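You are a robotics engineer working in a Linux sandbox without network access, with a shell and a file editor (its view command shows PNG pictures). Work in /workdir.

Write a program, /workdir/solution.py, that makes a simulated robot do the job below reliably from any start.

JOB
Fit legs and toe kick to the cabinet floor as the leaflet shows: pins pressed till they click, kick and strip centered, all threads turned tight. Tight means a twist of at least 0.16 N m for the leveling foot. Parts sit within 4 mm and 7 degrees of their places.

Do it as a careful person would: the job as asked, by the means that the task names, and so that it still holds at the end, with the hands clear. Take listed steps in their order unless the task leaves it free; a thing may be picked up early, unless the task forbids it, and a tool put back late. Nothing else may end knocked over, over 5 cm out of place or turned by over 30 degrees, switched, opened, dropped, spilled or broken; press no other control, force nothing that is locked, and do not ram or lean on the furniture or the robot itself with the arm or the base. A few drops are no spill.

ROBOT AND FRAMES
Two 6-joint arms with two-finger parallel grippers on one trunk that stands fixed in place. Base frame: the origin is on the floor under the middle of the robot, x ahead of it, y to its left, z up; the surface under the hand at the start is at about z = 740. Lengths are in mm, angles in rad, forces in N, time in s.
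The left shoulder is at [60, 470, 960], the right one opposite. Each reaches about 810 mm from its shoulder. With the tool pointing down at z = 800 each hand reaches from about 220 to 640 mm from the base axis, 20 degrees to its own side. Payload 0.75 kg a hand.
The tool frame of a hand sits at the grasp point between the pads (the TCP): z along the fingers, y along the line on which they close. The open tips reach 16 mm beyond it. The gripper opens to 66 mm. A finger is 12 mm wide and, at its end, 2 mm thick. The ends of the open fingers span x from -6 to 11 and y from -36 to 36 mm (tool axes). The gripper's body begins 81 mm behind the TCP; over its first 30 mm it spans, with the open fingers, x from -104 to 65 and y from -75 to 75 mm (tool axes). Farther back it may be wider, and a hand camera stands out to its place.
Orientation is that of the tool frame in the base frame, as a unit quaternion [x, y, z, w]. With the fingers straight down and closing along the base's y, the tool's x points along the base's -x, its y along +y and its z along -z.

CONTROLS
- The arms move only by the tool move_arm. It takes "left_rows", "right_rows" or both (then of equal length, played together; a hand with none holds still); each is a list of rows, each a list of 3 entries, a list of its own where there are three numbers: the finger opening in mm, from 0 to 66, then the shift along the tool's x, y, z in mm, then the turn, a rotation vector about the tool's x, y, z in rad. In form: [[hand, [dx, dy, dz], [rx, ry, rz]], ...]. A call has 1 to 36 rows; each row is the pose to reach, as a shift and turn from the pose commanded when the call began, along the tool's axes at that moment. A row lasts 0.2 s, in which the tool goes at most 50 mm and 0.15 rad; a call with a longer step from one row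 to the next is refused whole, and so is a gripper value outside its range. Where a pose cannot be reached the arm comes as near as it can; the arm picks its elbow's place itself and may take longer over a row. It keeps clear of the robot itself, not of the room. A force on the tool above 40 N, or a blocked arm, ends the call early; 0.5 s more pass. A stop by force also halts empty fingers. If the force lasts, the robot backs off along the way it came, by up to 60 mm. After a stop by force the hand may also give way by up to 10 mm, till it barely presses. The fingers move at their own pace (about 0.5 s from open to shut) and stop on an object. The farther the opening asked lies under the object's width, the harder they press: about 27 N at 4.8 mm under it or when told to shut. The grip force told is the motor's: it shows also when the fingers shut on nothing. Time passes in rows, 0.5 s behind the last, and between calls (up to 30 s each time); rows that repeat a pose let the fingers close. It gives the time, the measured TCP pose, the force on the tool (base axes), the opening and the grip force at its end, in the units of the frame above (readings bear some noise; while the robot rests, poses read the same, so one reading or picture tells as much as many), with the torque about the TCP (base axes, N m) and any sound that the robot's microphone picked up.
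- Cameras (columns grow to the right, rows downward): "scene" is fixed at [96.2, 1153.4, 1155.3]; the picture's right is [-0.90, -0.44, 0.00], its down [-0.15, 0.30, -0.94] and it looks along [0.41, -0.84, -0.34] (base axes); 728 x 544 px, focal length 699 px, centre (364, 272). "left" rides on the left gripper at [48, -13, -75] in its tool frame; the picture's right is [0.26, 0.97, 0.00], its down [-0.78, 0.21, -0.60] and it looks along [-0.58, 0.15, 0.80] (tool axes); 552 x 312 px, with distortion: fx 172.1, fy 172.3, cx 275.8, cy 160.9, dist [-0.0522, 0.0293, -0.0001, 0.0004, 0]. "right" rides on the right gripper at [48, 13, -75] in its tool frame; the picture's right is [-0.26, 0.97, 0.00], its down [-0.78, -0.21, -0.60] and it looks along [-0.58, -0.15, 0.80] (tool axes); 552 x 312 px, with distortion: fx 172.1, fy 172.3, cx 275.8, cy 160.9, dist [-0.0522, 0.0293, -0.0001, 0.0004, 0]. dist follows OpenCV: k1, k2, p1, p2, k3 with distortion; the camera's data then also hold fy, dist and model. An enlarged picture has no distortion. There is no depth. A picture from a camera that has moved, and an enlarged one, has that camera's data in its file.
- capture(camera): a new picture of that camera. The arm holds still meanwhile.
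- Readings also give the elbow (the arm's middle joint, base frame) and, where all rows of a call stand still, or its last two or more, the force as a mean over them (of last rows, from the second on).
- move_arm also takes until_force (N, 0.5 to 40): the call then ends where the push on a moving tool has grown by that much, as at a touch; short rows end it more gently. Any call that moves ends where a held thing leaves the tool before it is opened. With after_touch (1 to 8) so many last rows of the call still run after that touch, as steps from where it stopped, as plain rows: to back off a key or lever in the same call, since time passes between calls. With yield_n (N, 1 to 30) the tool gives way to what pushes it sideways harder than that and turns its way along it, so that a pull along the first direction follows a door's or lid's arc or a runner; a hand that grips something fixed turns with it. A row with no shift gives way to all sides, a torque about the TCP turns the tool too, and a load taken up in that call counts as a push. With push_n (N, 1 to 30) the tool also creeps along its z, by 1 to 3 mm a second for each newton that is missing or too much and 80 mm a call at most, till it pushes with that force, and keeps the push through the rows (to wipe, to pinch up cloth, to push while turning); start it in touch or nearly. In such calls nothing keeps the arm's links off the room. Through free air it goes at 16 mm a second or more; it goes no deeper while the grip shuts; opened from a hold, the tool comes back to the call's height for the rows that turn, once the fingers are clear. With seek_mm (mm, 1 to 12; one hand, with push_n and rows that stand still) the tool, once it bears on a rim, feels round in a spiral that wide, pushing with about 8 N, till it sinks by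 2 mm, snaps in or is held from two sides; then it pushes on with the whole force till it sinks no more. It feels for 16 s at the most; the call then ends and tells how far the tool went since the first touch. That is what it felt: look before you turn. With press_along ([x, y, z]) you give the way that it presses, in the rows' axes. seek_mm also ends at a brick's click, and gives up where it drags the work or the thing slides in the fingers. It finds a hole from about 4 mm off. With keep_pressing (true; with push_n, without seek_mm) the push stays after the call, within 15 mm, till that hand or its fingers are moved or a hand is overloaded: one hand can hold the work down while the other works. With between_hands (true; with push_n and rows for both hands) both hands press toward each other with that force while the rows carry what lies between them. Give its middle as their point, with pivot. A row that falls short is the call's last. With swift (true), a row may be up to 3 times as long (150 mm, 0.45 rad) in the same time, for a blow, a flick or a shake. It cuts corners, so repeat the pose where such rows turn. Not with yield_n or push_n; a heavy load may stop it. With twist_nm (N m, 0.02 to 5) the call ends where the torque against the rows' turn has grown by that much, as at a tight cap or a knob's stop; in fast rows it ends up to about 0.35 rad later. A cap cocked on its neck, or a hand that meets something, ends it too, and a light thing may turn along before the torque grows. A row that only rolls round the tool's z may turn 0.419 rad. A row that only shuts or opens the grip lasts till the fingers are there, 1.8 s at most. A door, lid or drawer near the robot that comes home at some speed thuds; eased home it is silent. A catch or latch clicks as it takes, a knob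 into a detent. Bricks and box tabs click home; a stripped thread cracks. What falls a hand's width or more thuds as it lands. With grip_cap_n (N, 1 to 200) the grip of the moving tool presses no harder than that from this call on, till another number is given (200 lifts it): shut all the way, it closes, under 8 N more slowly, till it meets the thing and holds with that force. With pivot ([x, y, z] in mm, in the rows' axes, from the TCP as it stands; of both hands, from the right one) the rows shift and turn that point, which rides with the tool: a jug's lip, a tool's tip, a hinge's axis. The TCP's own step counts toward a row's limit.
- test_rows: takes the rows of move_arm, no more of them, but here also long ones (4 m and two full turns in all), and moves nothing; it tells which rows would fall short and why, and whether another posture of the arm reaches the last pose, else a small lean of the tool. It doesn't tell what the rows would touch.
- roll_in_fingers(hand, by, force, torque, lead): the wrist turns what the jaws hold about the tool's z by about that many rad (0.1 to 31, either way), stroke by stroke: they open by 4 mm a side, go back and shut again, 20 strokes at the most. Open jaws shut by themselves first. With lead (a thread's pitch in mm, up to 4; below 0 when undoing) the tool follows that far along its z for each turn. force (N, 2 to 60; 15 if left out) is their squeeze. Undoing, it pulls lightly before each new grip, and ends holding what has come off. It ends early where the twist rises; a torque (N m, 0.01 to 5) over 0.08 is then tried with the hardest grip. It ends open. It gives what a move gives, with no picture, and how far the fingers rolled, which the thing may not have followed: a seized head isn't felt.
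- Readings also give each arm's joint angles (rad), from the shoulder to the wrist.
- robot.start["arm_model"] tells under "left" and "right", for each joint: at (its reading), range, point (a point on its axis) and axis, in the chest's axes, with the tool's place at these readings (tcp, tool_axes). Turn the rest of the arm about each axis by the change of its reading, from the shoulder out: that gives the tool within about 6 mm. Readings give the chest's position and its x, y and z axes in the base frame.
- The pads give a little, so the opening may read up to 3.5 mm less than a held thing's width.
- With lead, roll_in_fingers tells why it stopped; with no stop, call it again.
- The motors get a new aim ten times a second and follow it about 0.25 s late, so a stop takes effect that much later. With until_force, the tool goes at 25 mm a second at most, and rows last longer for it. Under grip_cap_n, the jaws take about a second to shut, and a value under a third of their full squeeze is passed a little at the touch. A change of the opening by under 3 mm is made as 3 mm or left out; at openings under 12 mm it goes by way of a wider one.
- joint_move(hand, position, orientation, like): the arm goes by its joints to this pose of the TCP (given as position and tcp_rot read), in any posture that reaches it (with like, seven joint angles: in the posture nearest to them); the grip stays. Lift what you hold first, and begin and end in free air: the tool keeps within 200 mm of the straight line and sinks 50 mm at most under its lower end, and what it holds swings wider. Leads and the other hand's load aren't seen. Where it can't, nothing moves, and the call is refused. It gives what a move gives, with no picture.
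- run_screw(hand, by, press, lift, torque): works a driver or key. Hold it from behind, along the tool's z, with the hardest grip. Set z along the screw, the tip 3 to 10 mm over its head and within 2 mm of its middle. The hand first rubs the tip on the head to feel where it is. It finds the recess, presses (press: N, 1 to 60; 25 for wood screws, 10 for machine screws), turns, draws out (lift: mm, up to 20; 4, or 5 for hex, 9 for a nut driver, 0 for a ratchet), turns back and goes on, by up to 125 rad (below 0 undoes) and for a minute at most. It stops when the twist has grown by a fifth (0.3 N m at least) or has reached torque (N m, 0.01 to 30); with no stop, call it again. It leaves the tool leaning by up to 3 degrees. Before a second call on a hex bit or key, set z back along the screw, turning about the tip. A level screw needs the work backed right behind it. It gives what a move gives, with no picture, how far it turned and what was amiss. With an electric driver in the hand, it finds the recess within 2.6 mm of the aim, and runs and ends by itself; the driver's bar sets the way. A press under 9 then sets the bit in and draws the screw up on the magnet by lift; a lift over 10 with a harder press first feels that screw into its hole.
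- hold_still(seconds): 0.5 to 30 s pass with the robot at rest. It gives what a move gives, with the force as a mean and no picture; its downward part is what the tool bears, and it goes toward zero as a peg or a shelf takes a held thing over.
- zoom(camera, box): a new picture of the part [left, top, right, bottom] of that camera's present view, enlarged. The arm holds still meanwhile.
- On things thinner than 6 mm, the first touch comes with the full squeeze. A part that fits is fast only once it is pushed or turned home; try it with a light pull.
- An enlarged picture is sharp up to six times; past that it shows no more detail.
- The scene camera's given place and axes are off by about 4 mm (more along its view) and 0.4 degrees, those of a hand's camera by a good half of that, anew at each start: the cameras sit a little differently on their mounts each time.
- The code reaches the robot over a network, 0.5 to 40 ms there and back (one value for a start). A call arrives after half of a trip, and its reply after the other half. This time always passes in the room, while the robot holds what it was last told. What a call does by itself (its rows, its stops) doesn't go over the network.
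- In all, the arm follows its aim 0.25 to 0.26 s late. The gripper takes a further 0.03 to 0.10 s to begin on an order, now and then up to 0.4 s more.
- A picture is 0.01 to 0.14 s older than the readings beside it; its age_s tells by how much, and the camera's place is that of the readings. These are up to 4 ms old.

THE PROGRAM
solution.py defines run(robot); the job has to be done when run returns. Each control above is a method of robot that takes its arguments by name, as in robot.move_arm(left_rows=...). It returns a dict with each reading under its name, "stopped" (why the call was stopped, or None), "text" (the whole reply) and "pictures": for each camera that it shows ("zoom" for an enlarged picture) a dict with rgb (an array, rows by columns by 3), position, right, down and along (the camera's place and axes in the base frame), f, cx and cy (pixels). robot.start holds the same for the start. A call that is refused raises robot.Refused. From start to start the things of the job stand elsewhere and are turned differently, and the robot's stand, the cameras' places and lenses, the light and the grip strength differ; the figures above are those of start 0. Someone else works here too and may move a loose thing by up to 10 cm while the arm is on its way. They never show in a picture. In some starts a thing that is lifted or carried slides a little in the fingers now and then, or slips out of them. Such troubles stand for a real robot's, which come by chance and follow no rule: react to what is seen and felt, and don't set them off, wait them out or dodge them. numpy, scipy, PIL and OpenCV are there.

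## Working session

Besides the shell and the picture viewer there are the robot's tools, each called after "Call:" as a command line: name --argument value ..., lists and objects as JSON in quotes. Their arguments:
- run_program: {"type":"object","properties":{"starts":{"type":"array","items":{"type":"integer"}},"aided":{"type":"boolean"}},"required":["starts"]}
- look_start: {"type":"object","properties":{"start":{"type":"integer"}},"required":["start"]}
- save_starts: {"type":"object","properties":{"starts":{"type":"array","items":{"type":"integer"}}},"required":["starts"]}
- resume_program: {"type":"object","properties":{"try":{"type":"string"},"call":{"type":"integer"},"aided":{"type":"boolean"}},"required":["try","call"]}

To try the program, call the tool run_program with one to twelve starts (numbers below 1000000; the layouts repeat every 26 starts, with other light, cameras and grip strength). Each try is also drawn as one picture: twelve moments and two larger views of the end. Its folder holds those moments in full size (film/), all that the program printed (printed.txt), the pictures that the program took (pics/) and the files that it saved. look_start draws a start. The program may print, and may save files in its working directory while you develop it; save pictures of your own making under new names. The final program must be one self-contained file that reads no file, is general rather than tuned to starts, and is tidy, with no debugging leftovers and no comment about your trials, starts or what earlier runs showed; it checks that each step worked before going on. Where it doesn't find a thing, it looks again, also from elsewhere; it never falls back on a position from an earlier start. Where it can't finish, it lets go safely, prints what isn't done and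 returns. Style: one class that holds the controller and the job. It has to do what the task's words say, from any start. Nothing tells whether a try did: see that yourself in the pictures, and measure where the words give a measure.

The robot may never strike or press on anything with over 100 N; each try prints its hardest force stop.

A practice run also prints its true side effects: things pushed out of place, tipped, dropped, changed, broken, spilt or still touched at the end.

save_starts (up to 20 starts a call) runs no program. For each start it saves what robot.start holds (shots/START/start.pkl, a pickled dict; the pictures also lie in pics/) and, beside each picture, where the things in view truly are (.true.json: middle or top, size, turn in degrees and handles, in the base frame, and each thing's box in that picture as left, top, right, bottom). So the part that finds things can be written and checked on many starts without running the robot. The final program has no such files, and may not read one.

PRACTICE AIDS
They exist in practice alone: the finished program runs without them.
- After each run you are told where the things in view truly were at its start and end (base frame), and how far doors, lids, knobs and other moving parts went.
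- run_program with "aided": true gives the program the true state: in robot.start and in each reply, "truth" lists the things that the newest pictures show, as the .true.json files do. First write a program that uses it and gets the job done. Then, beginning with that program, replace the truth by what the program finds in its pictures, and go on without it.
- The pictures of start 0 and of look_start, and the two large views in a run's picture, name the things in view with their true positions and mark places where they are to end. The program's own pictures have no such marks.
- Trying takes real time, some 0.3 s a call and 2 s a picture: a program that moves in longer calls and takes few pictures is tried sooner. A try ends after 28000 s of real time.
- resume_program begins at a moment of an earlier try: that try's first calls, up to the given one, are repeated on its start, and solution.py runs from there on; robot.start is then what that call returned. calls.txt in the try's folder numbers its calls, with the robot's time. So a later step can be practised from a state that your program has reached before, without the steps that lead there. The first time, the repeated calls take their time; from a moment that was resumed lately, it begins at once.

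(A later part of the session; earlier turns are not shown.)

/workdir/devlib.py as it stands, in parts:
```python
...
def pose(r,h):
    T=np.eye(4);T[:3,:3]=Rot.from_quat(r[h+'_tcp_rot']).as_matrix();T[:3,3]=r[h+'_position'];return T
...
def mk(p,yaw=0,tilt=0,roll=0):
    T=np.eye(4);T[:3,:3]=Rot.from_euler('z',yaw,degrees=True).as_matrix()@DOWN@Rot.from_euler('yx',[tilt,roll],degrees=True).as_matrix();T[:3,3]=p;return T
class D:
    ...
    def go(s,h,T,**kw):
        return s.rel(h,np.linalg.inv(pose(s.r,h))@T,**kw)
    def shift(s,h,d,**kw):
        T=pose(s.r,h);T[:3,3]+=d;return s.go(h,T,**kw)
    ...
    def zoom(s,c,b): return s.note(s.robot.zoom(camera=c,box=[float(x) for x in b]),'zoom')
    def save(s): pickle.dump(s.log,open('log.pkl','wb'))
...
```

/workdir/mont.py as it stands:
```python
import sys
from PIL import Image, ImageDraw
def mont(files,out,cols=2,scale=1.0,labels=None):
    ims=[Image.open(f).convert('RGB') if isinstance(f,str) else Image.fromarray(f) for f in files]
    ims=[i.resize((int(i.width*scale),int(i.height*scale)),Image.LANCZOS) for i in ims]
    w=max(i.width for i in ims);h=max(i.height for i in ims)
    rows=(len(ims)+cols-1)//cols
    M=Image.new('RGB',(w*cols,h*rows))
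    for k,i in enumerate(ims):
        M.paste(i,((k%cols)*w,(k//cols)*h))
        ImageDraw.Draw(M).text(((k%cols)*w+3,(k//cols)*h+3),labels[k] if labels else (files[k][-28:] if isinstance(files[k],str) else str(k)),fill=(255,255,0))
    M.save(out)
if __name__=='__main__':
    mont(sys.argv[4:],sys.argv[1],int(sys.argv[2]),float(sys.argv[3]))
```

View /workdir/tmp/a.png

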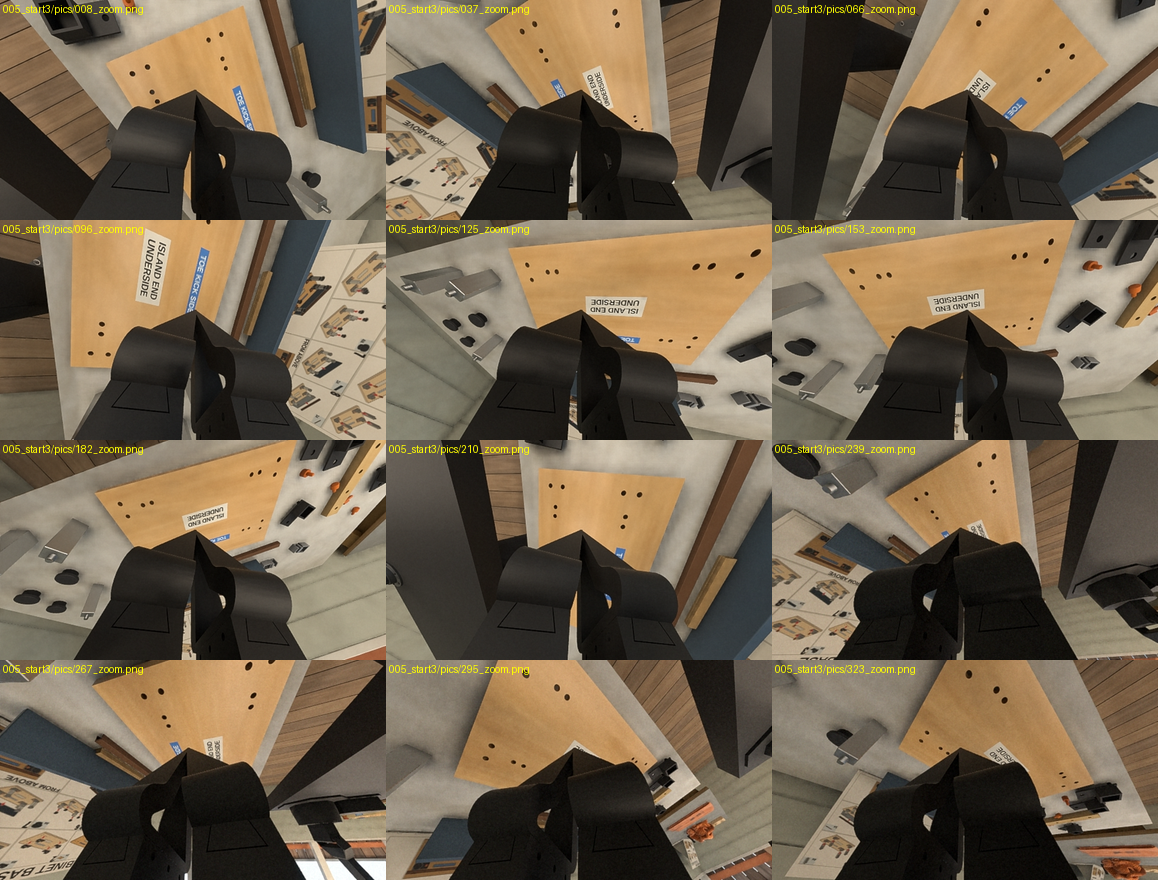

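```bash
cd /workdir; cat > calib1.py <<'E'
import numpy as np, cv2, pickle, glob, json, sys
from scipy.spatial.transform import Rotation as Rot
from scipy.optimize import least_squares
from devlib import *
run=sys.argv[1]
log=pickle.load(open(run+'/log.pkl','rb'))
files=sorted(glob.glob(run+'/pics/*_zoom.png'))
def holes(g):
    a,b,c,r1,r2,e=g
    return np.array([[sx*x,y+r,0] for sx in(-1,1) for r in(r1,r2) for x,y in((a,e),(a,-e),(b,0),(c,0))])
G0=[160,122.3,104.5,55,-83,12.8];H=holes(G0)
def blobs(im):
    r=im[...,0].astype(np.float32)
    bg=cv2.morphologyEx(r,cv2.MORPH_CLOSE,cv2.getStructuringElement(cv2.MORPH_ELLIPSE,(35,35)))
    m=(r<0.62*bg).astype(np.uint8)
    n,l,st,ce=cv2.connectedComponentsWithStats(m)
    out=[]
    for i in range(1,n):
        x,y,w,h,a=st[i]
        if a<6 or a>900 or x<3 or y<3 or x+w>im.shape[1]-3 or y+h>im.shape[0]-3: continue
        sub=(l[y-3:y+h+3,x-3:x+w+3]==i).astype(np.uint8)
        ring=(cv2.dilate(sub,np.ones((7,7)))>0)&~(cv2.dilate(sub,np.ones((3,3)))>0)
        c=im[y-3:y+h+3,x-3:x+w+3][ring].astype(float)
        if np.mean((c[:,0]>1.6*c[:,2])&(c[:,0]>90))<0.95: continue
        rr=r[y-3:y+h+3,x-3:x+w+3];hi=np.median(c[:,0]);lo=np.percentile(rr[sub>0],50)
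        wt=np.clip((hi-rr)/(hi-lo),0,1)*(cv2.dilate(sub,np.ones((3,3)))>0)
        yy,xx=np.mgrid[y-3:y+h+3,x-3:x+w+3]
        out.append([(wt*xx).sum()/wt.sum(),(wt*yy).sum()/wt.sum(),wt.sum()])
    return np.array(out).reshape(-1,3)
tr=[t for t in log[0][1].get('truth',[]) if 'panel' in t['name']]
c,yaw=([408,102],-94) if len(sys.argv)<3 else ([float(sys.argv[2]),float(sys.argv[3])],float(sys.argv[4]))
TP=np.eye(4);TP[:3,:3]=Rot.from_euler('z',yaw,degrees=True).as_matrix();TP[:3,3]=[*c,758]
views=[];k=0;last=None
for e in log:
    if e[0]=='move': last=e[1]
    elif e[0]=='target': views.append(dict(T=e[1],h=e[2],r=last,pts=[],f=[]))
    elif e[0]=='zoom':
        p=e[2]['zoom'];im=cv2.imread(files[k])[...,::-1];k+=1
        b=blobs(im);v=views[-1]
        C=np.eye(4);C[:3,:3]=Rot.from_matrix(np.array([p['right'],p['down'],p['along']]).T).as_matrix();C[:3,3]=p['position'];v['C']=C
        for q in b: v['pts'].append([(q[0]+.5-p['cx'])/p['f'],(q[1]+.5-p['cy'])/p['f'],p['f'],np.sqrt(q[2])/p['f']])
def proj(C,X):
    Y=(X-C[:3,3])@C[:3,:3];return Y[:,:2]/Y[:,2:]
def upd(C,x):
    C=C.copy();C[:3,3]+=x[:3];C[:3,:3]=Rot.from_rotvec(x[3:]).as_matrix()@C[:3,:3];return C
HW=H@TP[:3,:3].T+TP[:3,3]
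good=[]
for v in views:
    p=np.array(v['pts']).reshape(-1,4)
    if len(p)<6: continue
    C=v['C'];d=np.c_[p[:,:2],np.ones(len(p))]@C[:3,:3].T;W=C[:3,3]+d*((758-C[2,3])/d[:,2])[:,None]
    best=None
    for i in range(len(p)):
        for j in range(16):
            s=HW[j]-W[i]
            if np.linalg.norm(s)>60: continue
            C2=C.copy();C2[:3,3]+=s
            for th in(.05,.03,.015,.006):
                D_=np.linalg.norm(proj(C2,HW)[None]-p[:,None,:2],axis=2);jj=D_.argmin(1);ok=D_.min(1)<th
                if len(set(jj[ok]))<4: break
                f=lambda x:np.r_[((proj(upd(C2,x),HW[jj[ok]])-p[ok,:2])*p[ok,2:3]).ravel(),x[:3]/30,x[3:]/.2]
                C2=upd(C2,least_squares(f,np.zeros(6),max_nfev=5).x)
            else:
                sc=ok.sum()-np.linalg.norm(C2[:3,3]-C[:3,3])/30
                if best is None or sc>best[0]: best=(sc,C2,jj,ok)
        if best and best[3].sum()>=.8*len(p): break
    if best and len(set(best[2][best[3]]))>=6:
        v['Ct']=best[1];v['j']=best[2][best[3]];v['p']=p[best[3]];good.append(v)
print(len(good),len(views))
def res(x):
    g=np.r_[160,x[:3],x[3],x[4]];g[3]=55;X=holes(g)@TP[:3,:3].T+TP[:3,3]
    return np.concatenate([((proj(upd(v['Ct'],x[5+6*i:11+6*i]),X[v['j']])-v['p'][:,:2])*v['p'][:,2:3]).ravel() for i,v in enumerate(good)])
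from scipy.sparse import lil_matrix
x0=np.r_[G0[1:],np.zeros(6*len(good))];S=lil_matrix((len(res(x0)),len(x0)));S[:,:5]=1;o=0
for i,v in enumerate(good): S[o:o+2*len(v['j']),5+6*i:11+6*i]=1;o+=2*len(v['j'])
s=least_squares(res,x0,jac_sparsity=S,loss='soft_l1',f_scale=.3,x_scale='jac',max_nfev=60)
print(s.x[:5],np.median(abs(s.fun)),s.fun.std())
for i,v in enumerate(good):
    v['Ct']=upd(v['Ct'],s.x[5+6*i:11+6*i]);h=v['h']
    E=Rot.from_matrix(v['Ct'][:3,:3]@v['C'][:3,:3].T).as_rotvec(degrees=True)
    Tm=pose(v['r'],h);Tt=v['Ct']@np.linalg.inv(v['C'])@Tm
    if i%2==0: print(h[0],len(set(v['j'])),np.round(v['r'][h+'_joint angles'],2)[[0,1,3,4,5,6]],'dcam',(v['Ct'][:3,3]-v['C'][:3,3]).round(1),'dtcp',(Tt[:3,3]-Tm[:3,3]).round(1),'rot',E.round(1))
pickle.dump(good,open(run+'/good.pkl','wb'))
E
python3 calib1.py runs/005_start3
```

```text
54 70
[122.44924532 104.66127037  55.         -83.41123098  12.84552839] 0.030914105404418146 0.12309361613795287
l 8 [ 0.97  0.3   1.88 -0.59  1.05 -0.99] dcam [ 3.5  0.7 -0. ] dtcp [ 2.6  0.6 -0.1] rot [-0.1  0.6 -0.2]
l 6 [ 0.83  0.14  2.03 -0.22  0.77 -0.63] dcam [ 2.4 -0.1 -1.8] dtcp [ 1.6 -0.  -2.1] rot [ 0.2  0.4 -0.3]
l 12 [ 0.92  0.26  1.72 -0.34  1.08  0.54] dcam [ 1.2  0.3 -2. ] dtcp [ 0.7 -0.1 -2.5] rot [ 0.   0.4 -0.3]
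l 8 [0.93 0.83 0.7  0.   1.61 1.77] dcam [ 0.4  0.1 -1. ] dtcp [ 0.5 -0.2 -1.2] rot [-0.1  0.2 -0.3]
l 8 [0.84 0.45 1.58 0.44 0.83 1.45] dcam [ 0.5 -1.3 -0.5] dtcp [ 0.6 -1.4 -0.5] rot [-0.  -0.  -0.3]
l 9 [ 0.98  0.13  2.03 -0.44  0.56  1.03] dcam [ 1.8 -1.1 -2. ] dtcp [ 1.4 -1.3 -2.5] rot [ 0.1  0.3 -0.2]
l 6 [ 0.8   0.39  1.67 -0.15  1.06  1.2 ] dcam [ 0.5 -1.6 -1. ] dtcp [ 0.1 -2.  -1.4] rot [-0.1  0.5 -0.3]
l 15 [ 0.83  0.12  1.85 -0.14  1.    0.29] dcam [ 1.1 -0.1 -2.4] dtcp [ 0.5 -0.5 -2.8] rot [-0.   0.4 -0.3]
l 8 [0.72 0.48 1.44 0.06 1.11 3.06] dcam [ 2.4 -2.1 -1.5] dtcp [ 2.2 -1.6 -1.3] rot [ 0.2  0.2 -0.4]
l 11 [0.66 0.38 1.53 0.07 1.49 0.13] dcam [ 0.1 -0.6 -1.4] dtcp [-0.5 -1.1 -1.6] rot [-0.2  0.4 -0.3]
l 12 [ 0.97  0.65  1.   -0.36  1.58 -1.87] dcam [ 4.8  1.  -1.5] dtcp [ 3.7  1.2 -1.3] rot [ 0.1  0.8 -0.1]
l 12 [ 0.9   0.43  1.48 -0.05  1.26  0.48] dcam [ 0.6  0.6 -1.1] dtcp [ 0.1  0.2 -1.4] rot [-0.1  0.4 -0.3]
l 8 [ 0.98  0.64  1.16 -0.01  1.39  0.26] dcam [ 1.2  2.  -0.6] dtcp [ 0.6  1.5 -0.9] rot [-0.2  0.4 -0.3]
l 11 [0.74 0.64 1.22 0.39 1.06 1.32] dcam [-1.7 -0.7 -0.6] dtcp [-1.3 -0.8 -0.5] rot [-0.  -0.2 -0.3]
l 12 [ 1.17  0.54  1.2  -0.25  1.51  0.68] dcam [ 1.9  1.9 -0.9] dtcp [ 1.4  1.4 -1.4] rot [-0.1  0.4 -0.3]
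l 8 [ 0.91  0.92  0.66 -0.17  1.76 -0.17] dcam [ 0.6  2.2 -0.4] dtcp [-0.1  1.7 -0.6] rot [-0.2  0.5 -0.3]
l 7 [ 0.92  0.2   1.96 -0.35  0.95 -1.11] dcam [ 3.7  0.3 -1. ] dtcp [ 2.8  0.3 -1. ] rot [ 0.   0.5 -0.3]
l 8 [ 0.66  0.7   1.05 -0.06  1.79 -1.15] dcam [ 2.2  0.9 -1.4] dtcp [ 1.2  0.6 -1. ] rot [-0.2  0.6 -0.2]
r 11 [1.06 0.61 1.06 0.05 1.4  1.21] dcam [5.5 1.2 3. ] dtcp [ 0.3  4.1 -0.1] rot [ 3.2  3.4 -2.2]
r 8 [ 0.92  0.46  1.32  0.03  1.21 -0.48] dcam [-1.1  2.  -2.1] dtcp [-1.7  4.9  0.2] rot [ 3.7  2.8 -2.7]
r 12 [ 1.42  0.86  0.83 -0.49  1.16  1.64] dcam [ 7.2 -1.1 -0.2] dtcp [ 3.3 -1.9 -6.1] rot [ 1.8  4.4 -1.7]
r 6 [0.98 0.3  1.69 0.12 0.86 0.14] dcam [2.5 4.5 2.4] dtcp [2.3 4.6 2.3] rot [ 3.1  2.9 -3.7]
r 11 [ 1.15  0.76  1.01 -0.15  1.01  1.15] dcam [ 6.4 -0.1  3.2] dtcp [ 2.8  0.2 -0.5] rot [ 2.9  3.7 -2.5]
r 8 [0.85 0.71 1.03 0.28 1.25 1.25] dcam [ 8.6 -0.3  6.2] dtcp [4.1 3.9 4.5] rot [ 3.7  2.8 -2.8]
r 6 [ 1.24  0.37  1.82 -0.59  0.51  0.37] dcam [ 0.4 -1.  -3.1] dtcp [ 2.5 -2.8 -3.5] rot [ 2.3  3.5 -3.8]
r 7 [ 0.8   0.64  1.08  0.18  1.41 -1.59] dcam [-1.7 -1.9 -2.7] dtcp [-1.9  4.   2.7] rot [ 4.1  2.4 -2.6]
r 8 [ 1.15  0.7   1.14 -0.17  1.24  1.43] dcam [5.9 0.8 2.1] dtcp [ 0.4  1.8 -2.4] rot [ 2.9  3.7 -2.7]
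```

```bash
cd /workdir; cat > calib2.py <<'E'
import numpy as np, pickle, sys
from scipy.spatial.transform import Rotation as Rot
from scipy.optimize import least_squares
from devlib import *
np.set_printoptions(suppress=True,linewidth=200,precision=2)
good=pickle.load(open(sys.argv[1]+'/good.pkl','rb'))
st=pickle.load(open(f'shots/{sys.argv[2]}/start.pkl','rb'))
J=[0,1,3,4,5,6]
def fk(h,q,full=False):
    m=st['arm_model'][h];T=np.eye(4);T[2,3]=960;ax=[];pt=[]
    for k,j in enumerate(J):
        a=np.array(m['axis'][j]);a=a/np.linalg.norm(a);p=np.array(m['point'][j])
        ax.append(T[:3,:3]@a);pt.append(T[:3,:3]@p+T[:3,3])
        M=np.eye(4);M[:3,:3]=Rot.from_rotvec(a*(q[k]-m['at'][j])).as_matrix();M[:3,3]=p-M[:3,:3]@p;T=T@M
    E=np.eye(4);E[:3,:3]=Rot.from_matrix(np.array(m['tool_axes']).T).as_matrix();E[:3,3]=m['tcp']
    return (T@E,np.array(ax),np.array(pt)) if full else T@E
def X(x):
    T=np.eye(4);T[:3,:3]=Rot.from_rotvec(np.radians(x[3:])).as_matrix();T[:3,3]=x[:3];return T
def dif(A,B): return np.r_[A[:3,3]-B[:3,3],Rot.from_matrix(A[:3,:3]@B[:3,:3].T).as_rotvec(degrees=True)]
for h in('left','right'):
    V=[v for v in good if v['h']==h]
    Q=np.array([np.array(v['r'][h+'_joint angles'])[J] for v in V])
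    print(h,'fk-read',np.std([dif(fk(h,q),pose(v['r'],h)) for q,v in zip(Q,V)],0),np.mean([dif(fk(h,q),pose(v['r'],h)) for q,v in zip(Q,V)],0))
    M=[np.linalg.inv(pose(v['r'],h))@v['C'] for v in V];print('mount',np.mean([m[:3,3] for m in M],0),np.std([m[:3,3] for m in M],0));M0=M[0].copy();M0[:3,3]=np.mean([m[:3,3] for m in M],0);M0[:3,:3]=Rot.from_matrix([m[:3,:3] for m in M]).mean().as_matrix()
    G=[]
    for q in Q:
        T,ax,pt=fk(h,q,True)
        cs=[((pt[1]+pt[2])/2,.8,1),((pt[2]+pt[4])/2,.9,2),(T[:3,3]-T[:3,2]*120,.9,5)]
        G.append([sum(np.cross(c-pt[j],[0,0,-9.81*m])@ax[j]/1000 for c,m,l in cs if j<=l) for j in range(6)])
    G=np.array(G)
    for name,use in(('off',[0]),('off+mount',[0,1]),('+panel',[0,1,2]),('+sag',[0,1,2,3]),('+gain',[0,1,2,3,4])):
        def res(x,raw=False):
            x=x.reshape(5,6)*np.isin(range(5),use)[:,None]
            o=[]
            for q,g,v in zip(Q,G,V):
                dq=np.radians(x[0]+x[3]*g+x[4]*(q-Q.mean(0)))
                P=np.eye(4);P[:3,3]=[408,102,758];P=P@X(x[2]*[1,1,1,0,0,1])@np.linalg.inv(P)
                Tt=fk(h,q+dq)@np.linalg.inv(fk(h,q))@v['C']@X(x[1])
                o.append(dif(P@v['Ct'],Tt))
            o=np.array(o)
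            if raw:return o
            return np.r_[(o/[.4,.4,.4,.1,.1,.1]).ravel(),x[0]/4,x[1]/[2,2,2,.25,.25,.25],x[2]/.4,x[3]/1,x[4]/1]
        s=least_squares(res,np.zeros(30),loss='soft_l1');o=res(s.x,True)
        print(name,'rms',o.std(0),'med',np.median(abs(o),0),'\n',s.x.reshape(5,6)[use])
E
python3 calib2.py runs/005_start3 3
```

```text
left fk-read [0.27 0.26 0.41 0.07 0.05 0.06] [ 0.02  0.09 -0.01  0.   -0.    0.  ]
mount [ 47.73 -12.46 -75.43] [0.33 0.28 0.2 ]
off rms [1.18 1.48 0.84 0.17 0.14 0.1 ] med [0.7  1.17 0.4  0.09 0.12 0.06] 
 [[-0.17  0.24 -0.17  0.29  0.06 -0.58]]
off+mount rms [0.76 1.07 0.64 0.16 0.13 0.08] med [0.27 0.75 0.4  0.06 0.09 0.05] 
 [[-0.19  0.26 -0.5   0.24  0.4  -0.63]
 [ 0.38 -1.94  0.65  0.01 -0.11 -0.12]]
+panel rms [0.67 1.   0.44 0.14 0.12 0.07] med [0.33 0.86 0.27 0.07 0.06 0.05] 
 [[-0.14 -0.14  0.08  0.25  0.25 -0.43]
 [ 0.38 -2.23  1.04 -0.   -0.1  -0.11]
 [-1.67  1.64  0.02  0.    0.    0.15]]
+sag rms [0.74 0.9  0.44 0.1  0.11 0.08] med [0.3  0.76 0.26 0.04 0.06 0.05] 
 [[-0.15  0.25 -0.88  0.24  0.21 -0.43]
 [ 0.36 -2.24  0.98 -0.02 -0.11 -0.11]
 [-1.41  1.4  -0.45  0.    0.    0.15]
 [ 0.   -0.04  0.25  0.5   0.09 -0.  ]]
+gain rms [0.53 0.37 0.41 0.09 0.1  0.11] med [0.32 0.26 0.24 0.06 0.07 0.08] 
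 [[-0.19  1.63 -0.19  0.22 -0.13 -0.41]
 [ 0.17 -1.18 -1.28 -0.02 -0.11 -0.1 ]
 [-1.14  1.05 -0.24  0.   -0.    0.16]
 [ 0.   -0.19  0.09  0.62  0.12 -0.  ]
 [-0.72  0.1  -0.63  0.11 -0.2  -0.02]]
right fk-read [0.25 0.18 0.4  0.07 0.06 0.05] [-0.07  0.03 -0.04 -0.01  0.01 -0.01]
mount [ 48.23  12.21 -75.82] [0.32 0.6  0.26]
off rms [1.38 1.95 0.94 0.3  0.13 0.05] med [0.7  0.7  0.31 0.05 0.05 0.04] 
 [[-1.42 -0.18  0.46  4.63 -1.31  0.23]]
off+mount rms [0.57 1.72 0.88 0.3  0.13 0.06] med [0.33 0.57 0.47 0.05 0.06 0.05] 
 [[-1.41 -0.51  0.85  4.66 -1.35  0.22]
 [ 1.25 -0.05  1.87 -0.04  0.   -0.02]]
+panel rms [0.43 1.65 0.79 0.3  0.13 0.04] med [0.34 0.48 0.31 0.06 0.07 0.03] 
 [[-1.34 -0.22  0.37  4.64 -1.2   0.32]
 [ 1.67  0.28  1.84 -0.03 -0.03 -0.04]
 [ 0.28  1.99  0.17 -0.    0.   -0.02]]
+sag rms [0.42 1.6  0.75 0.31 0.12 0.04] med [0.3  0.47 0.27 0.04 0.09 0.03] 
 [[-1.33 -0.25 -0.19  4.65 -1.22  0.34]
 [ 1.74  0.28  1.73  0.01 -0.03 -0.05]
 [ 0.28  2.07  0.27 -0.   -0.   -0.03]
 [ 0.    0.    0.14 -0.41  0.09 -0.  ]]
+gain rms [0.4  1.35 0.77 0.29 0.11 0.05] med [0.13 0.22 0.27 0.05 0.05 0.03] 
 [[-1.33  1.14 -0.62  4.63 -1.36  0.37]
 [ 1.81  1.25 -0.46  0.01 -0.05 -0.07]
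 [ 0.28  2.34  0.1  -0.    0.   -0.05]
 [-0.   -0.12  0.24  0.15 -1.04 -0.  ]
 [-0.58  0.02 -0.5   0.34 -0.56 -0.04]]
```

```bash
cd /workdir; cat >> calib2.py <<'E'
    log=pickle.load(open(sys.argv[1]+'/log.pkl','rb'))
    mv=[e[1] for e in log if e[0]=='move']
    S=[];S2=[]
    for v in V:
        i=[k for k,m in enumerate(mv) if m['clock']==v['r']['clock']][0]
        qs=np.array([m[h+'_joint angles'] for m in mv[:i+1]])[:,J]
        S.append(np.degrees(qs[-1]-qs[-2]));
        z=0
        for d in np.degrees(np.diff(qs,axis=0)): z=np.clip(z+d/.12,-1,1)
        S2.append(z)
    S=np.array(S);S2=np.array(S2)
    def res(x,raw=False):
        x=x.reshape(5,6);o=[]
        for q,g,v,z in zip(Q,G,V,S2):
            dq=np.radians(x[0]+x[3]*g+x[4]*z)
            P=np.eye(4);P[:3,3]=[408,102,758];P=P@X(x[2]*[1,1,1,0,0,1])@np.linalg.inv(P)
            Tt=fk(h,q+dq)@np.linalg.inv(fk(h,q))@v['C']@X(x[1])
            e=dif(P@v['Ct'],Tt)
            if raw:
                T,ax,pt=fk(h,q,True);Jm=np.r_[np.cross(ax,v['C'][:3,3]-pt).T*np.pi/180,ax.T];e=np.r_[e,np.linalg.solve(Jm,e)]
            o.append(e)
        o=np.array(o)
        if raw:return o
        return np.r_[(o/[.4,.4,.4,.1,.1,.1]).ravel(),x[0]/4,x[1]/[2,2,2,.25,.25,.25],x[2]/.4,x[3]/1,x[4]/1]
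    s=least_squares(res,np.zeros(30),loss='soft_l1');o=res(s.x,True)
    print('backlash',o.std(0),'\n',s.x.reshape(5,6))
    if h=='left':
        for a,b,q in list(zip(o,S,Q))[::2]:print(a[6:],b.round(1),q[0])
E
python3 calib2.py runs/005_start3 3 | grep -A24 "^backlash" | cut -c1-150 | grep -v "^off\|^right\|^mount"
```

```text
backlash [0.73 0.89 0.45 0.1  0.1  0.08 0.12 0.21 0.34 0.11 0.22 0.15] 
 [[-0.15  0.31 -0.92  0.24  0.22 -0.41]
 [ 0.35 -2.18  0.9  -0.03 -0.11 -0.11]
 [-1.38  1.3  -0.41 -0.    0.    0.16]
 [-0.   -0.04  0.25  0.36  0.09 -0.  ]
 [-0.02  0.   -0.01 -0.04 -0.    0.  ]]
[ 0.01 -0.21  0.03  0.17 -0.14 -0.29] [ 61.8  32.1 -10.  -33.7 -17.4 -50.5] 0.967
[ 0.16  0.09 -0.08 -0.15  0.07  0.12] [-0.1 -0.1  0.   0.   0.6 -0.4] 0.827
[ 0.02  0.11 -0.13 -0.02  0.02 -0.04] [-15.7 -20.5  37.6  -5.3 -23.6 -63.5] 0.925
[-0.06 -0.33  0.65  0.02 -0.37 -0.  ] [  7.8  56.  -94.6 -15.8  63.7 117.6] 0.93
[-0.03 -0.09  0.09  0.08  0.04 -0.1 ] [ 0.  -0.1  0.   0.6  0.   0.2] 0.845
[ 0.05  0.11 -0.26  0.35  0.15 -0.32] [ 0.   0.   0.9 -0.2 -1.  -0.2] 0.977
[ 0.07  0.17 -0.34  0.22  0.36 -0.13] [ -0.1 -26.8  51.7 -16.7 -24.4  94.9] 0.805
[ 0.09  0.11 -0.1  -0.02 -0.02  0.02] [ 0.2 -0.1  0.9 -0.7 -0.8  1.2] 0.833
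[ 0.    0.05 -0.11  0.03  0.09 -0.01] [-0.3  0.   0.   0.3  0.1  0.3] 0.721
[ 0.13  0.17 -0.12 -0.04  0.03  0.11] [-14.6   1.5  -5.   -4.1  30.2 -18.7] 0.665
[-0.24  0.15 -0.28  0.15  0.11 -0.17] [ -0.9  11.6 -35.1 -12.8  36.9 -22.4] 0.97
[ 0.01  0.03 -0.07 -0.02  0.06 -0.04] [ 40.6   2.6 -11.9 -39.6   7.4 165.2] 0.902
[-0.14 -0.11  0.15  0.1  -0.03 -0.13] [-0.1 -0.4  0.   0.   0.4 -0.5] 0.977
[ 0.09 -0.51  0.86 -0.1  -0.55  0.02] [-12.1  -0.1  -2.8  38.3 -27.7 115.8] 0.744
[-0.13 -0.07  0.07 -0.02 -0.11 -0.13] [11.1 -2.   1.  -9.4 -0.5 37.7] 1.166
[-0.02 -0.37  0.74  0.02 -0.37  0.1 ] [-0.1  0.   1.5  0.  -0.9  0. ] 0.909
[-0.04 -0.05 -0.04  0.13 -0.07 -0.21] [ -12.1   -7.7    8.2    5.9    7.2 -111.4] 0.918
[ 0.01  0.22 -0.21  0.05  0.13  0.02] [  7.9  -9.2   9.9 -10.3   1.3  72.7] 0.658
--
backlash [0.43 1.53 0.77 0.3  0.12 0.06 0.17 0.31 0.65 0.33 0.49 0.41] 
 [[-1.3   0.16 -0.47  4.66 -1.26  0.36]
 [ 1.84  0.57  0.97  0.01 -0.05 -0.06]
 [ 0.28  2.58  0.11 -0.   -0.   -0.04]
 [ 0.   -0.02  0.17 -0.45 -0.03 -0.  ]
 [-0.05  0.02  0.   -0.01  0.   -0.01]]
```

```bash
cd /workdir; cat >> devlib.py <<'E'
def lookpose(h,target,az,tilt,dist):
    T=mk([0,0,0],az,tilt);sg=1 if h=='left' else -1
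    v=T[:3,:3]@np.array([-.24,.1*sg,.966]);cam=np.array(target)-v*dist
    T[:3,3]=cam-T[:3,:3]@[48,-13*sg,-75];return T
def box_at(d,h,target,rad):
    sg=1 if h=='left' else -1
    T=pose(d.r,h);R=T[:3,:3]@np.array([[.26*sg,.97,0],[-.78,.21*sg,-.6],[-.58,.15*sg,.8]]).T;c=T[:3,3]+T[:3,:3]@[48,-13*sg,-75]
    y=(np.array(target)-c)@R;u=276+172*y[0]/y[2];v=161+172*y[1]/y[2];r=172*rad/y[2]
    v=np.clip(v,r,312-r);u=np.clip(u,r*1.75,552-r*1.75)
    return [u-r*1.75,v-r,u+r*1.75,v+r]
E
cat > exp.py <<'E'
def run(robot):
    d=D(robot)
    def views(h,name,t,vs,rad,dist=140):
        for az,tilt in vs:
            T=lookpose(h,t,az,tilt,dist)
            U=T.copy();U[2,3]+=40
            d.go(h,U,step=45,rstep=.14);d.go(h,T,hold=2)
            d.log.append(('target',T,h,name,t));d.zoom(h,box_at(d,h,t,rad))
        d.shift(h,[0,0,80])
    views('left','socket',[463,632,757],[(-50,-40),(20,-40),(110,-35),(20,0),(70,-50)],45)
    views('left','pin',[447,478,748],[(-60,-35),(0,0),(30,-35)],24,125)
    views('left','clip',[679,465,754],[(0,-40),(-50,-40),(55,-40),(0,-25)],40)
    views('left','strip',[607,360,748],[(-50,-45),(-85,-50)],35)
    views('left','stand',[650,130,748],[(-45,-35)],50,190)
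    d.go('left',mk([330,500,1000]))
    views('right','leg',[315,-163,820],[(20,-40),(90,-40),(60,0)],50,160)
    views('right','foot',[439,-429,752],[(0,-55),(40,-50),(0,0)],40)
    d.save()
E
cat devlib.py exp.py > solution.py; python3 -c "
from devlib import *
print(lookpose('left',[463,632,757],0,-40,140).round(2))"
```

```text
[[-7.7000e-01  0.0000e+00  6.4000e-01  4.3531e+02]
 [ 0.0000e+00  1.0000e+00  0.0000e+00  6.3100e+02]
 [-6.4000e-01  0.0000e+00 -7.7000e-01  8.1240e+02]
 [ 0.0000e+00  0.0000e+00  0.0000e+00  1.0000e+00]]
```

Call:
run_program --starts '[3]'

```text
start 3: the program ran to its end; ended at 63 s after 71 calls; force stops 0; side effects: none; picture: runs/006_start3/film.png
truly, at the start (base frame, mm): cabinet floor panel middle [408.0, 102.0, 749.0], turned -94.0 degrees; leg socket middle [307.0, 358.0, 757.0], turned -12.0 degrees; square leg middle [315.0, -163.0, 791.0], turned -155.0 degrees; leg socket middle [344.0, 426.0, 757.0], turned 1.0 degrees; square leg middle [510.0, -146.0, 791.0], turned 163.0 degrees; leg socket middle [487.0, 373.0, 757.0], turned -37.0 degrees; square leg middle [504.0, -284.0, 791.0], turned -51.0 degrees; leg socket middle [463.0, 632.0, 757.0], turned 22.0 degrees; square leg middle [298.0, -260.0, 791.0], turned -24.0 degrees; toe kick clip middle [679.0, 465.0, 754.0], turned 158.0 degrees; toe kick clip middle [724.0, 341.0, 754.0], turned -5.0 degrees; toe kick middle [660.0, 89.0, 786.0], turned -91.0 degrees; sealing strip middle [607.0, 170.0, 748.0], turned -90.0 degrees; locking pin middle [578.0, 636.0, 748.0], turned -171.0 degrees; leveling foot middle [439.0, -429.0, 752.0], turned -22.0 degrees; locking pin middle [447.0, 478.0, 748.0], turned -154.0 degrees
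truly, at the end (base frame, mm): cabinet floor panel middle [408.0, 102.0, 749.0], turned -94.0 degrees; leg socket middle [307.0, 358.0, 757.0], turned -12.0 degrees; square leg middle [315.0, -163.0, 791.0], turned -155.0 degrees; leg socket middle [344.0, 426.0, 757.0], turned 1.0 degrees; square leg middle [510.0, -146.0, 791.0], turned 163.0 degrees; leg socket middle [487.0, 373.0, 757.0], turned -37.0 degrees; square leg middle [504.0, -284.0, 791.0], turned -51.0 degrees; leg socket middle [463.0, 632.0, 757.0], turned 22.0 degrees; square leg middle [298.0, -260.0, 791.0], turned -24.0 degrees; toe kick clip middle [679.0, 465.0, 754.0], turned 158.0 degrees; toe kick clip middle [724.0, 341.0, 754.0], turned -5.0 degrees; toe kick middle [660.0, 89.0, 786.0], turned -91.0 degrees; sealing strip middle [607.0, 170.0, 748.0], turned -90.0 degrees; locking pin middle [578.0, 636.0, 748.0], turned -171.0 degrees; leveling foot middle [439.0, -429.0, 752.0], turned -22.0 degrees; locking pin middle [447.0, 478.0, 748.0], turned -154.0 degrees
```

```bash
cd /workdir; R=$(ls -d runs/* | tail -1); python3 mont.py tmp/a.png 3 1.0 $(ls $R/pics/*zoom.png | head -12);  python3 mont.py tmp/b.png 3 1.0 $(ls $R/pics/*zoom.png | tail -n +13)
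```

```text
(no output)
```

View /workdir/tmp/a.png

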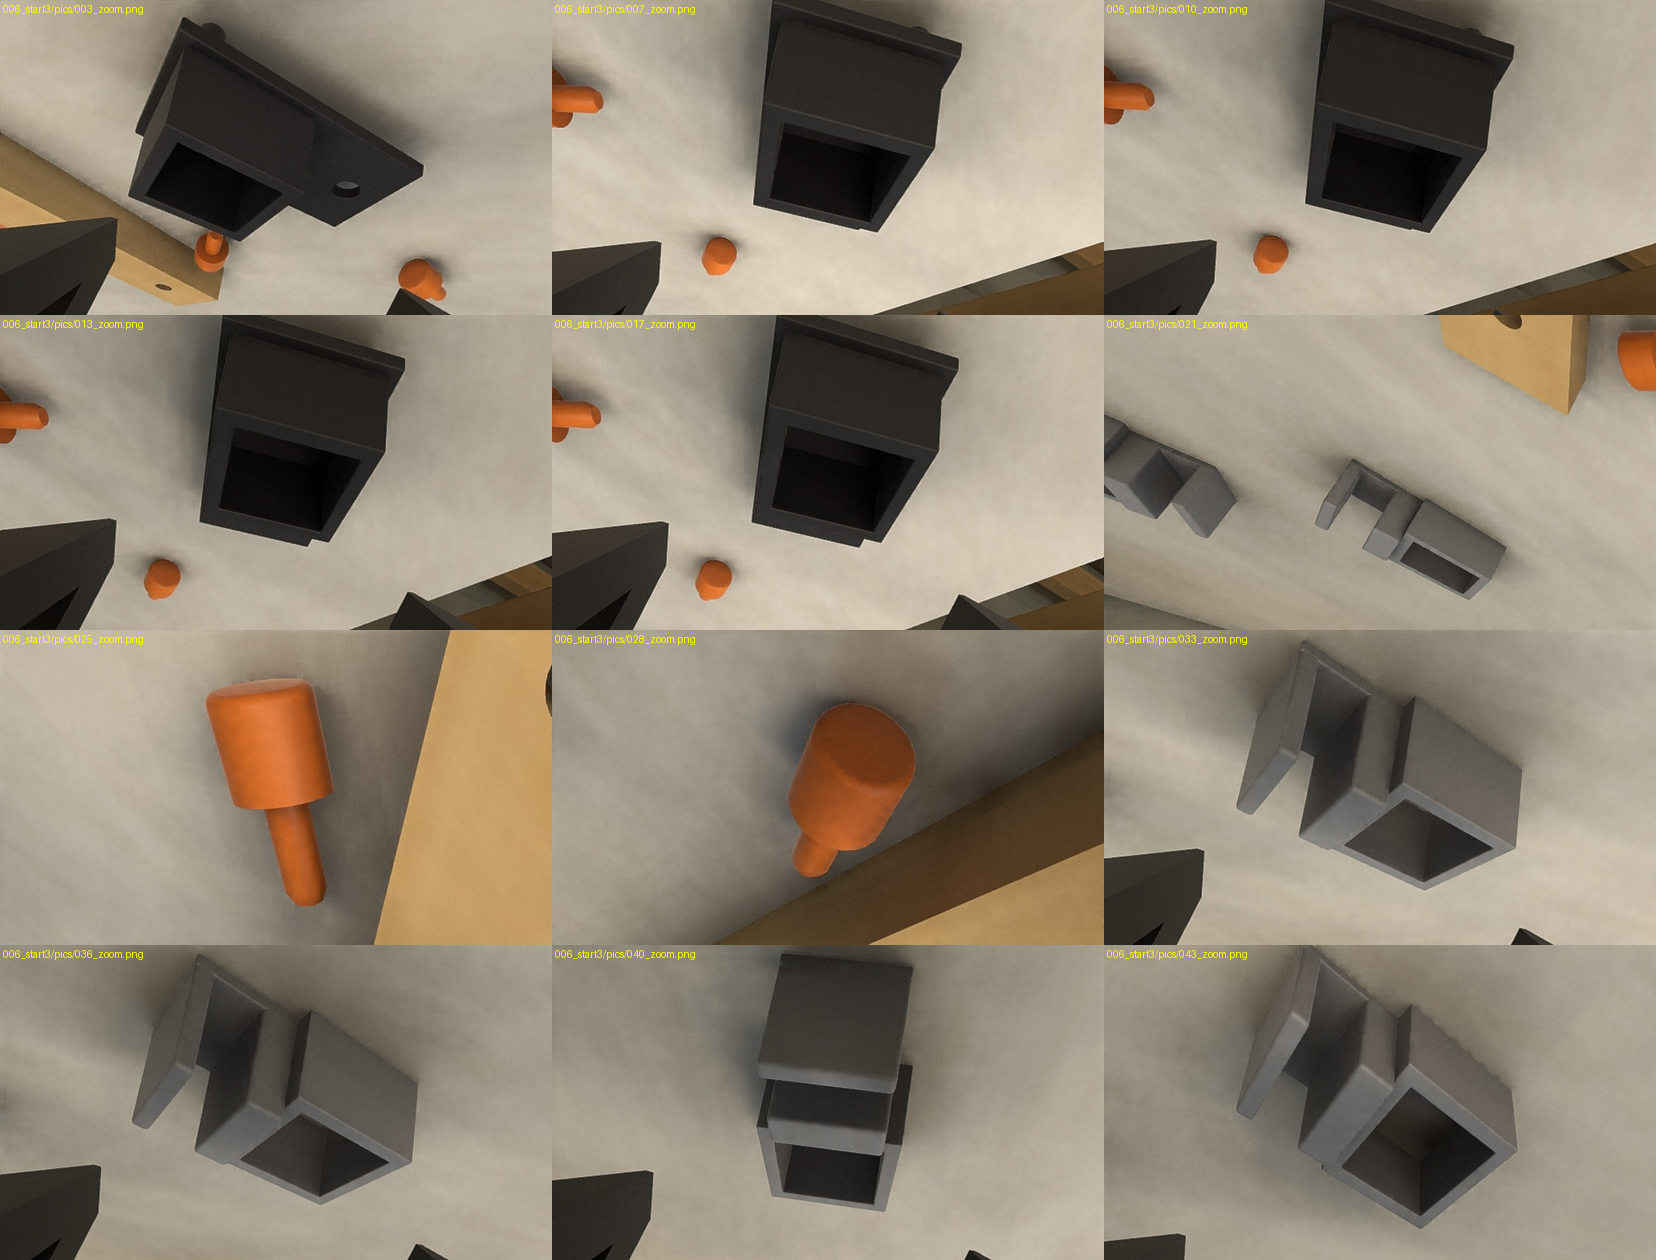

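View /workdir/tmp/b.png

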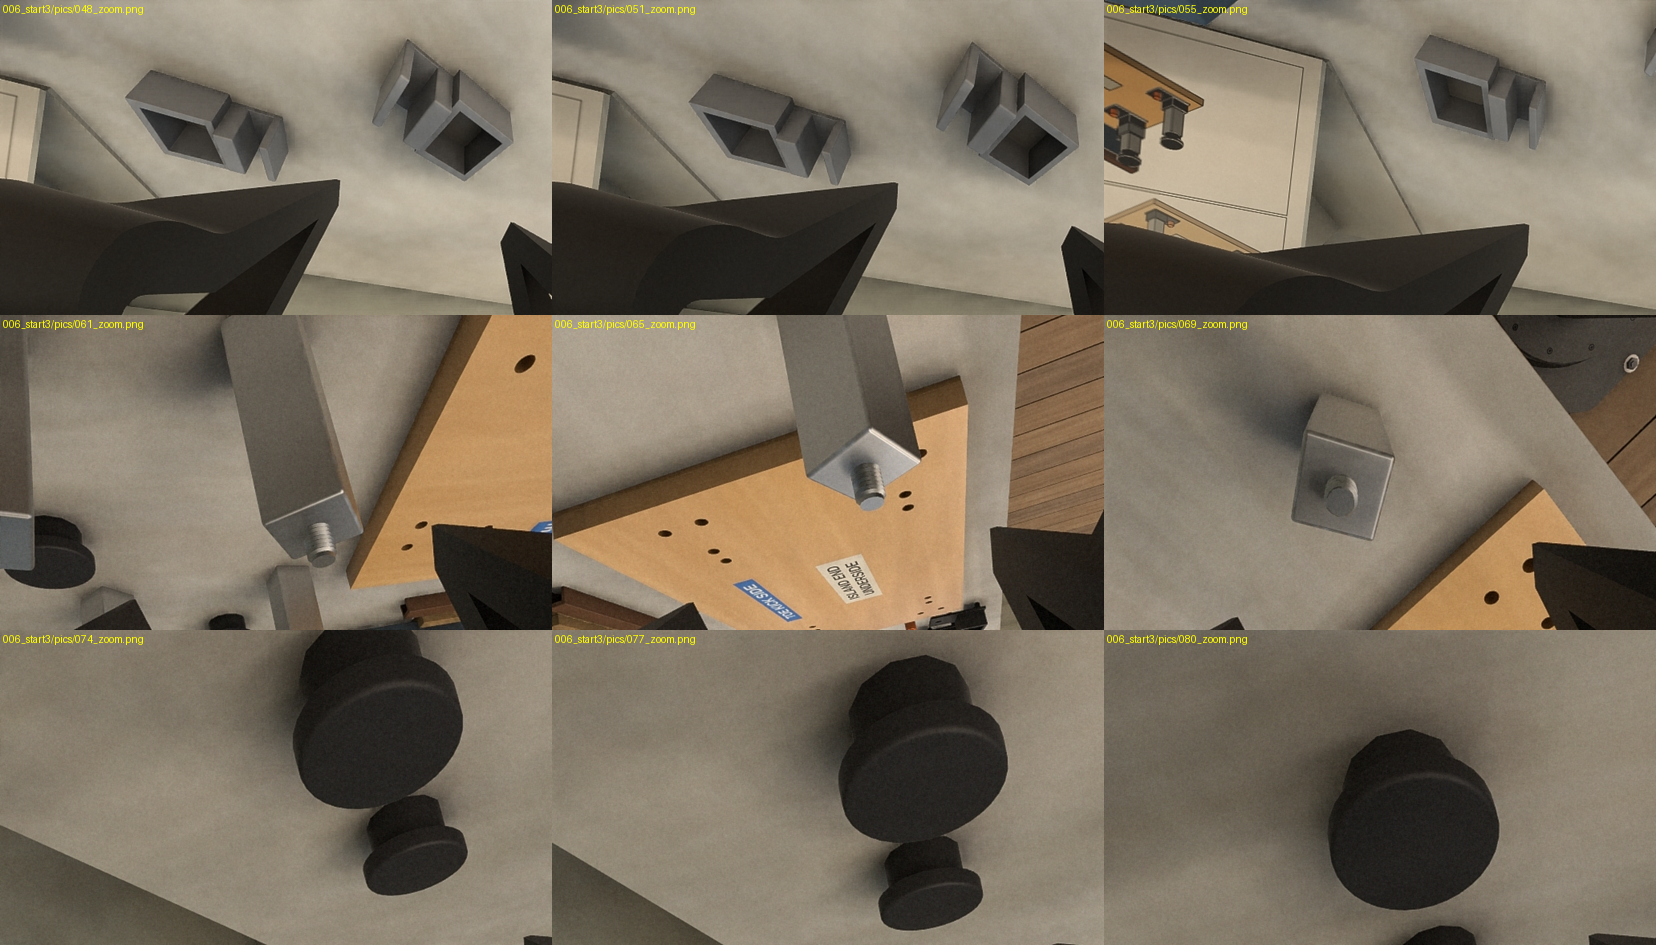

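```bash
cd /workdir; python3 - <<'E'
import pickle,numpy as np
from devlib import *
log=pickle.load(open('runs/006_start3/log.pkl','rb'))
for e in log[:44]:
    if e[0]=='move':
        r=e[1];print(r['clock'],r['left_position'],r['left_joint angles'],r['stopped'],[ (k,str(v)[:150]) for k,v in r.items() if not k.startswith(('left_','right_','chest','text','clock','stopped','left joints'))])
    elif e[0]=='target': print('T',e[1][:3,3].round())
E
```

```text
2.4 [443.2, 650.4, 853.3] [-0.747, 0.452, 0.0, 1.838, 0.819, 1.07, -2.112] None []
3.7 [444.7, 652.2, 813.7] [-0.749, 0.548, 0.0, 1.838, 0.862, 1.009, -2.199] None []
T [444. 653. 812.]
6.8 [438.6, 626.6, 848.2] [-0.408, 0.164, 0.0, 2.353, 2.683, 0.072, -2.728] None []
8.2 [440.6, 621.6, 819.3] [-0.394, 0.265, 0.0, 2.382, 2.991, 0.227, -3.032] None []
T [437. 622. 812.]
8.9 [439.7, 621.9, 819.1] [-0.394, 0.265, 0.0, 2.386, 3.007, 0.229, -3.039] None [('left hand out of reach, approached as far as the arm can', 'row 1 (row 1: joint 4, 6 at its end (1 is at the shoulder); short by 4.0 mm and 0.122 rad)')]
9.7 [439.5, 622.1, 819.0] [-0.394, 0.265, 0.0, 2.386, 3.014, 0.229, -3.042] None [('left hand out of reach, approached as far as the arm can', 'row 1 (row 1: joint 4, 6 at its end (1 is at the shoulder); short by 2.0 mm and 0.087 rad)')]
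T [472. 611. 815.]
10.7 [439.3, 621.3, 814.9] [-0.384, 0.265, 0.0, 2.313, 2.817, 0.033, -2.831] None [('left hand out of reach, approached as far as the arm can', "row 2 (row 2: the arm can't take that pose from this posture; short by 10.0 mm and 0.14 rad)")]
11.4 [439.6, 621.3, 815.1] [-0.382, 0.265, 0.0, 2.306, 2.796, 0.019, -2.815] None [('left hand out of reach, approached as far as the arm can', "row 1 (row 1: the arm can't take that pose from this posture; short by 7.0 mm and 0.087 rad)")]
T [477. 636. 817.]
12.1 [439.7, 621.4, 815.1] [-0.38, 0.265, 0.0, 2.304, 2.793, 0.01, -2.803] None [('left hand out of reach, approached as far as the arm can', "row 1 (row 1: the arm can't take that pose from this posture; short by 5.0 mm and 0.122 rad)")]
12.9 [440.5, 621.7, 815.5] [-0.382, 0.265, 0.0, 2.302, 2.78, 0.014, -2.793] None [('left hand out of reach, approached as far as the arm can', "row 1 (row 1: the arm can't take that pose from this posture; short by 3.0 mm and 0.087 rad)")]
T [451. 597. 807.]
14.3 [438.4, 621.0, 891.4] [-0.37, 0.044, 0.0, 2.251, 3.07, -0.264, -3.075] None []
15.1 [438.6, 621.1, 891.7] [-0.37, 0.044, 0.0, 2.251, 3.07, -0.265, -3.075] None [('left hand out of reach, approached as far as the arm can', 'row 1 (row 1: joint 4, 6 at its end (1 is at the shoulder); short by 12.0 mm and 0.14 rad)')]
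15.8 [439.2, 619.6, 891.9] [-0.367, 0.044, 0.0, 2.25, 3.065, -0.265, -3.067] None [('left hand out of reach, approached as far as the arm can', 'row 1 (row 1: joint 4, 6 at its end (1 is at the shoulder); short by 8.0 mm and 0.087 rad)')]
T [442. 488. 796.]
16.9 [452.8, 552.1, 871.2] [-0.18, 0.15, 0.0, 2.096, 3.044, -0.574, -3.054] None [('left hand out of reach, approached as far as the arm can', 'row 3 (row 3: joint 4, 6 at its end (1 is at the shoulder); short by 18.0 mm and 0.087 rad)')]
17.9 [457.8, 525.8, 844.5] [-0.113, 0.253, 0.0, 2.032, 3.056, -0.648, -3.06] None [('left hand out of reach, approached as far as the arm can', 'row 2 (row 2: joint 4, 6 at its end (1 is at the shoulder); short by 16.0 mm and 0.07 rad)')]
T [465. 478. 794.]
19.4 [439.9, 472.2, 834.1] [0.192, 0.187, 0.0, 2.344, 1.88, -0.403, -1.283] None []
20.8 [440.1, 472.4, 801.4] [0.197, 0.298, 0.0, 2.361, 1.529, -0.394, -0.904] None []
T [437. 473. 796.]
22.1 [432.7, 473.3, 870.0] [0.197, 0.063, 0.0, 2.335, 2.152, -0.475, -1.587] None []
23.9 [652.3, 462.7, 858.4] [0.019, 0.578, 0.0, 1.592, 3.063, -0.258, -3.061] None []
25.2 [652.5, 463.5, 809.1] [0.017, 0.681, 0.0, 1.587, 3.054, -0.185, -3.053] None []
T [651. 464. 809.]
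25.9 [652.6, 463.5, 809.1] [0.016, 0.681, 0.0, 1.587, 3.054, -0.185, -3.053] None [('left hand out of reach, approached as far as the arm can', 'row 1 (row 1: joint 4, 6 at its end (1 is at the shoulder); short by 7.0 mm and 0.122 rad)')]
26.7 [652.8, 463.7, 809.2] [0.016, 0.682, 0.0, 1.585, 3.047, -0.185, -3.047] None [('left hand out of reach, approached as far as the arm can', 'row 1 (row 1: joint 4, 6 at its end (1 is at the shoulder); short by 3.0 mm and 0.087 rad)')]
T [660. 486. 809.]
28.8 [664.4, 443.2, 850.0] [0.244, 0.859, 0.0, 1.084, 2.375, -1.051, -1.6] None []
30.2 [664.0, 442.9, 810.8] [0.244, 0.93, 0.0, 1.08, 2.356, -1.012, -1.534] None []
```

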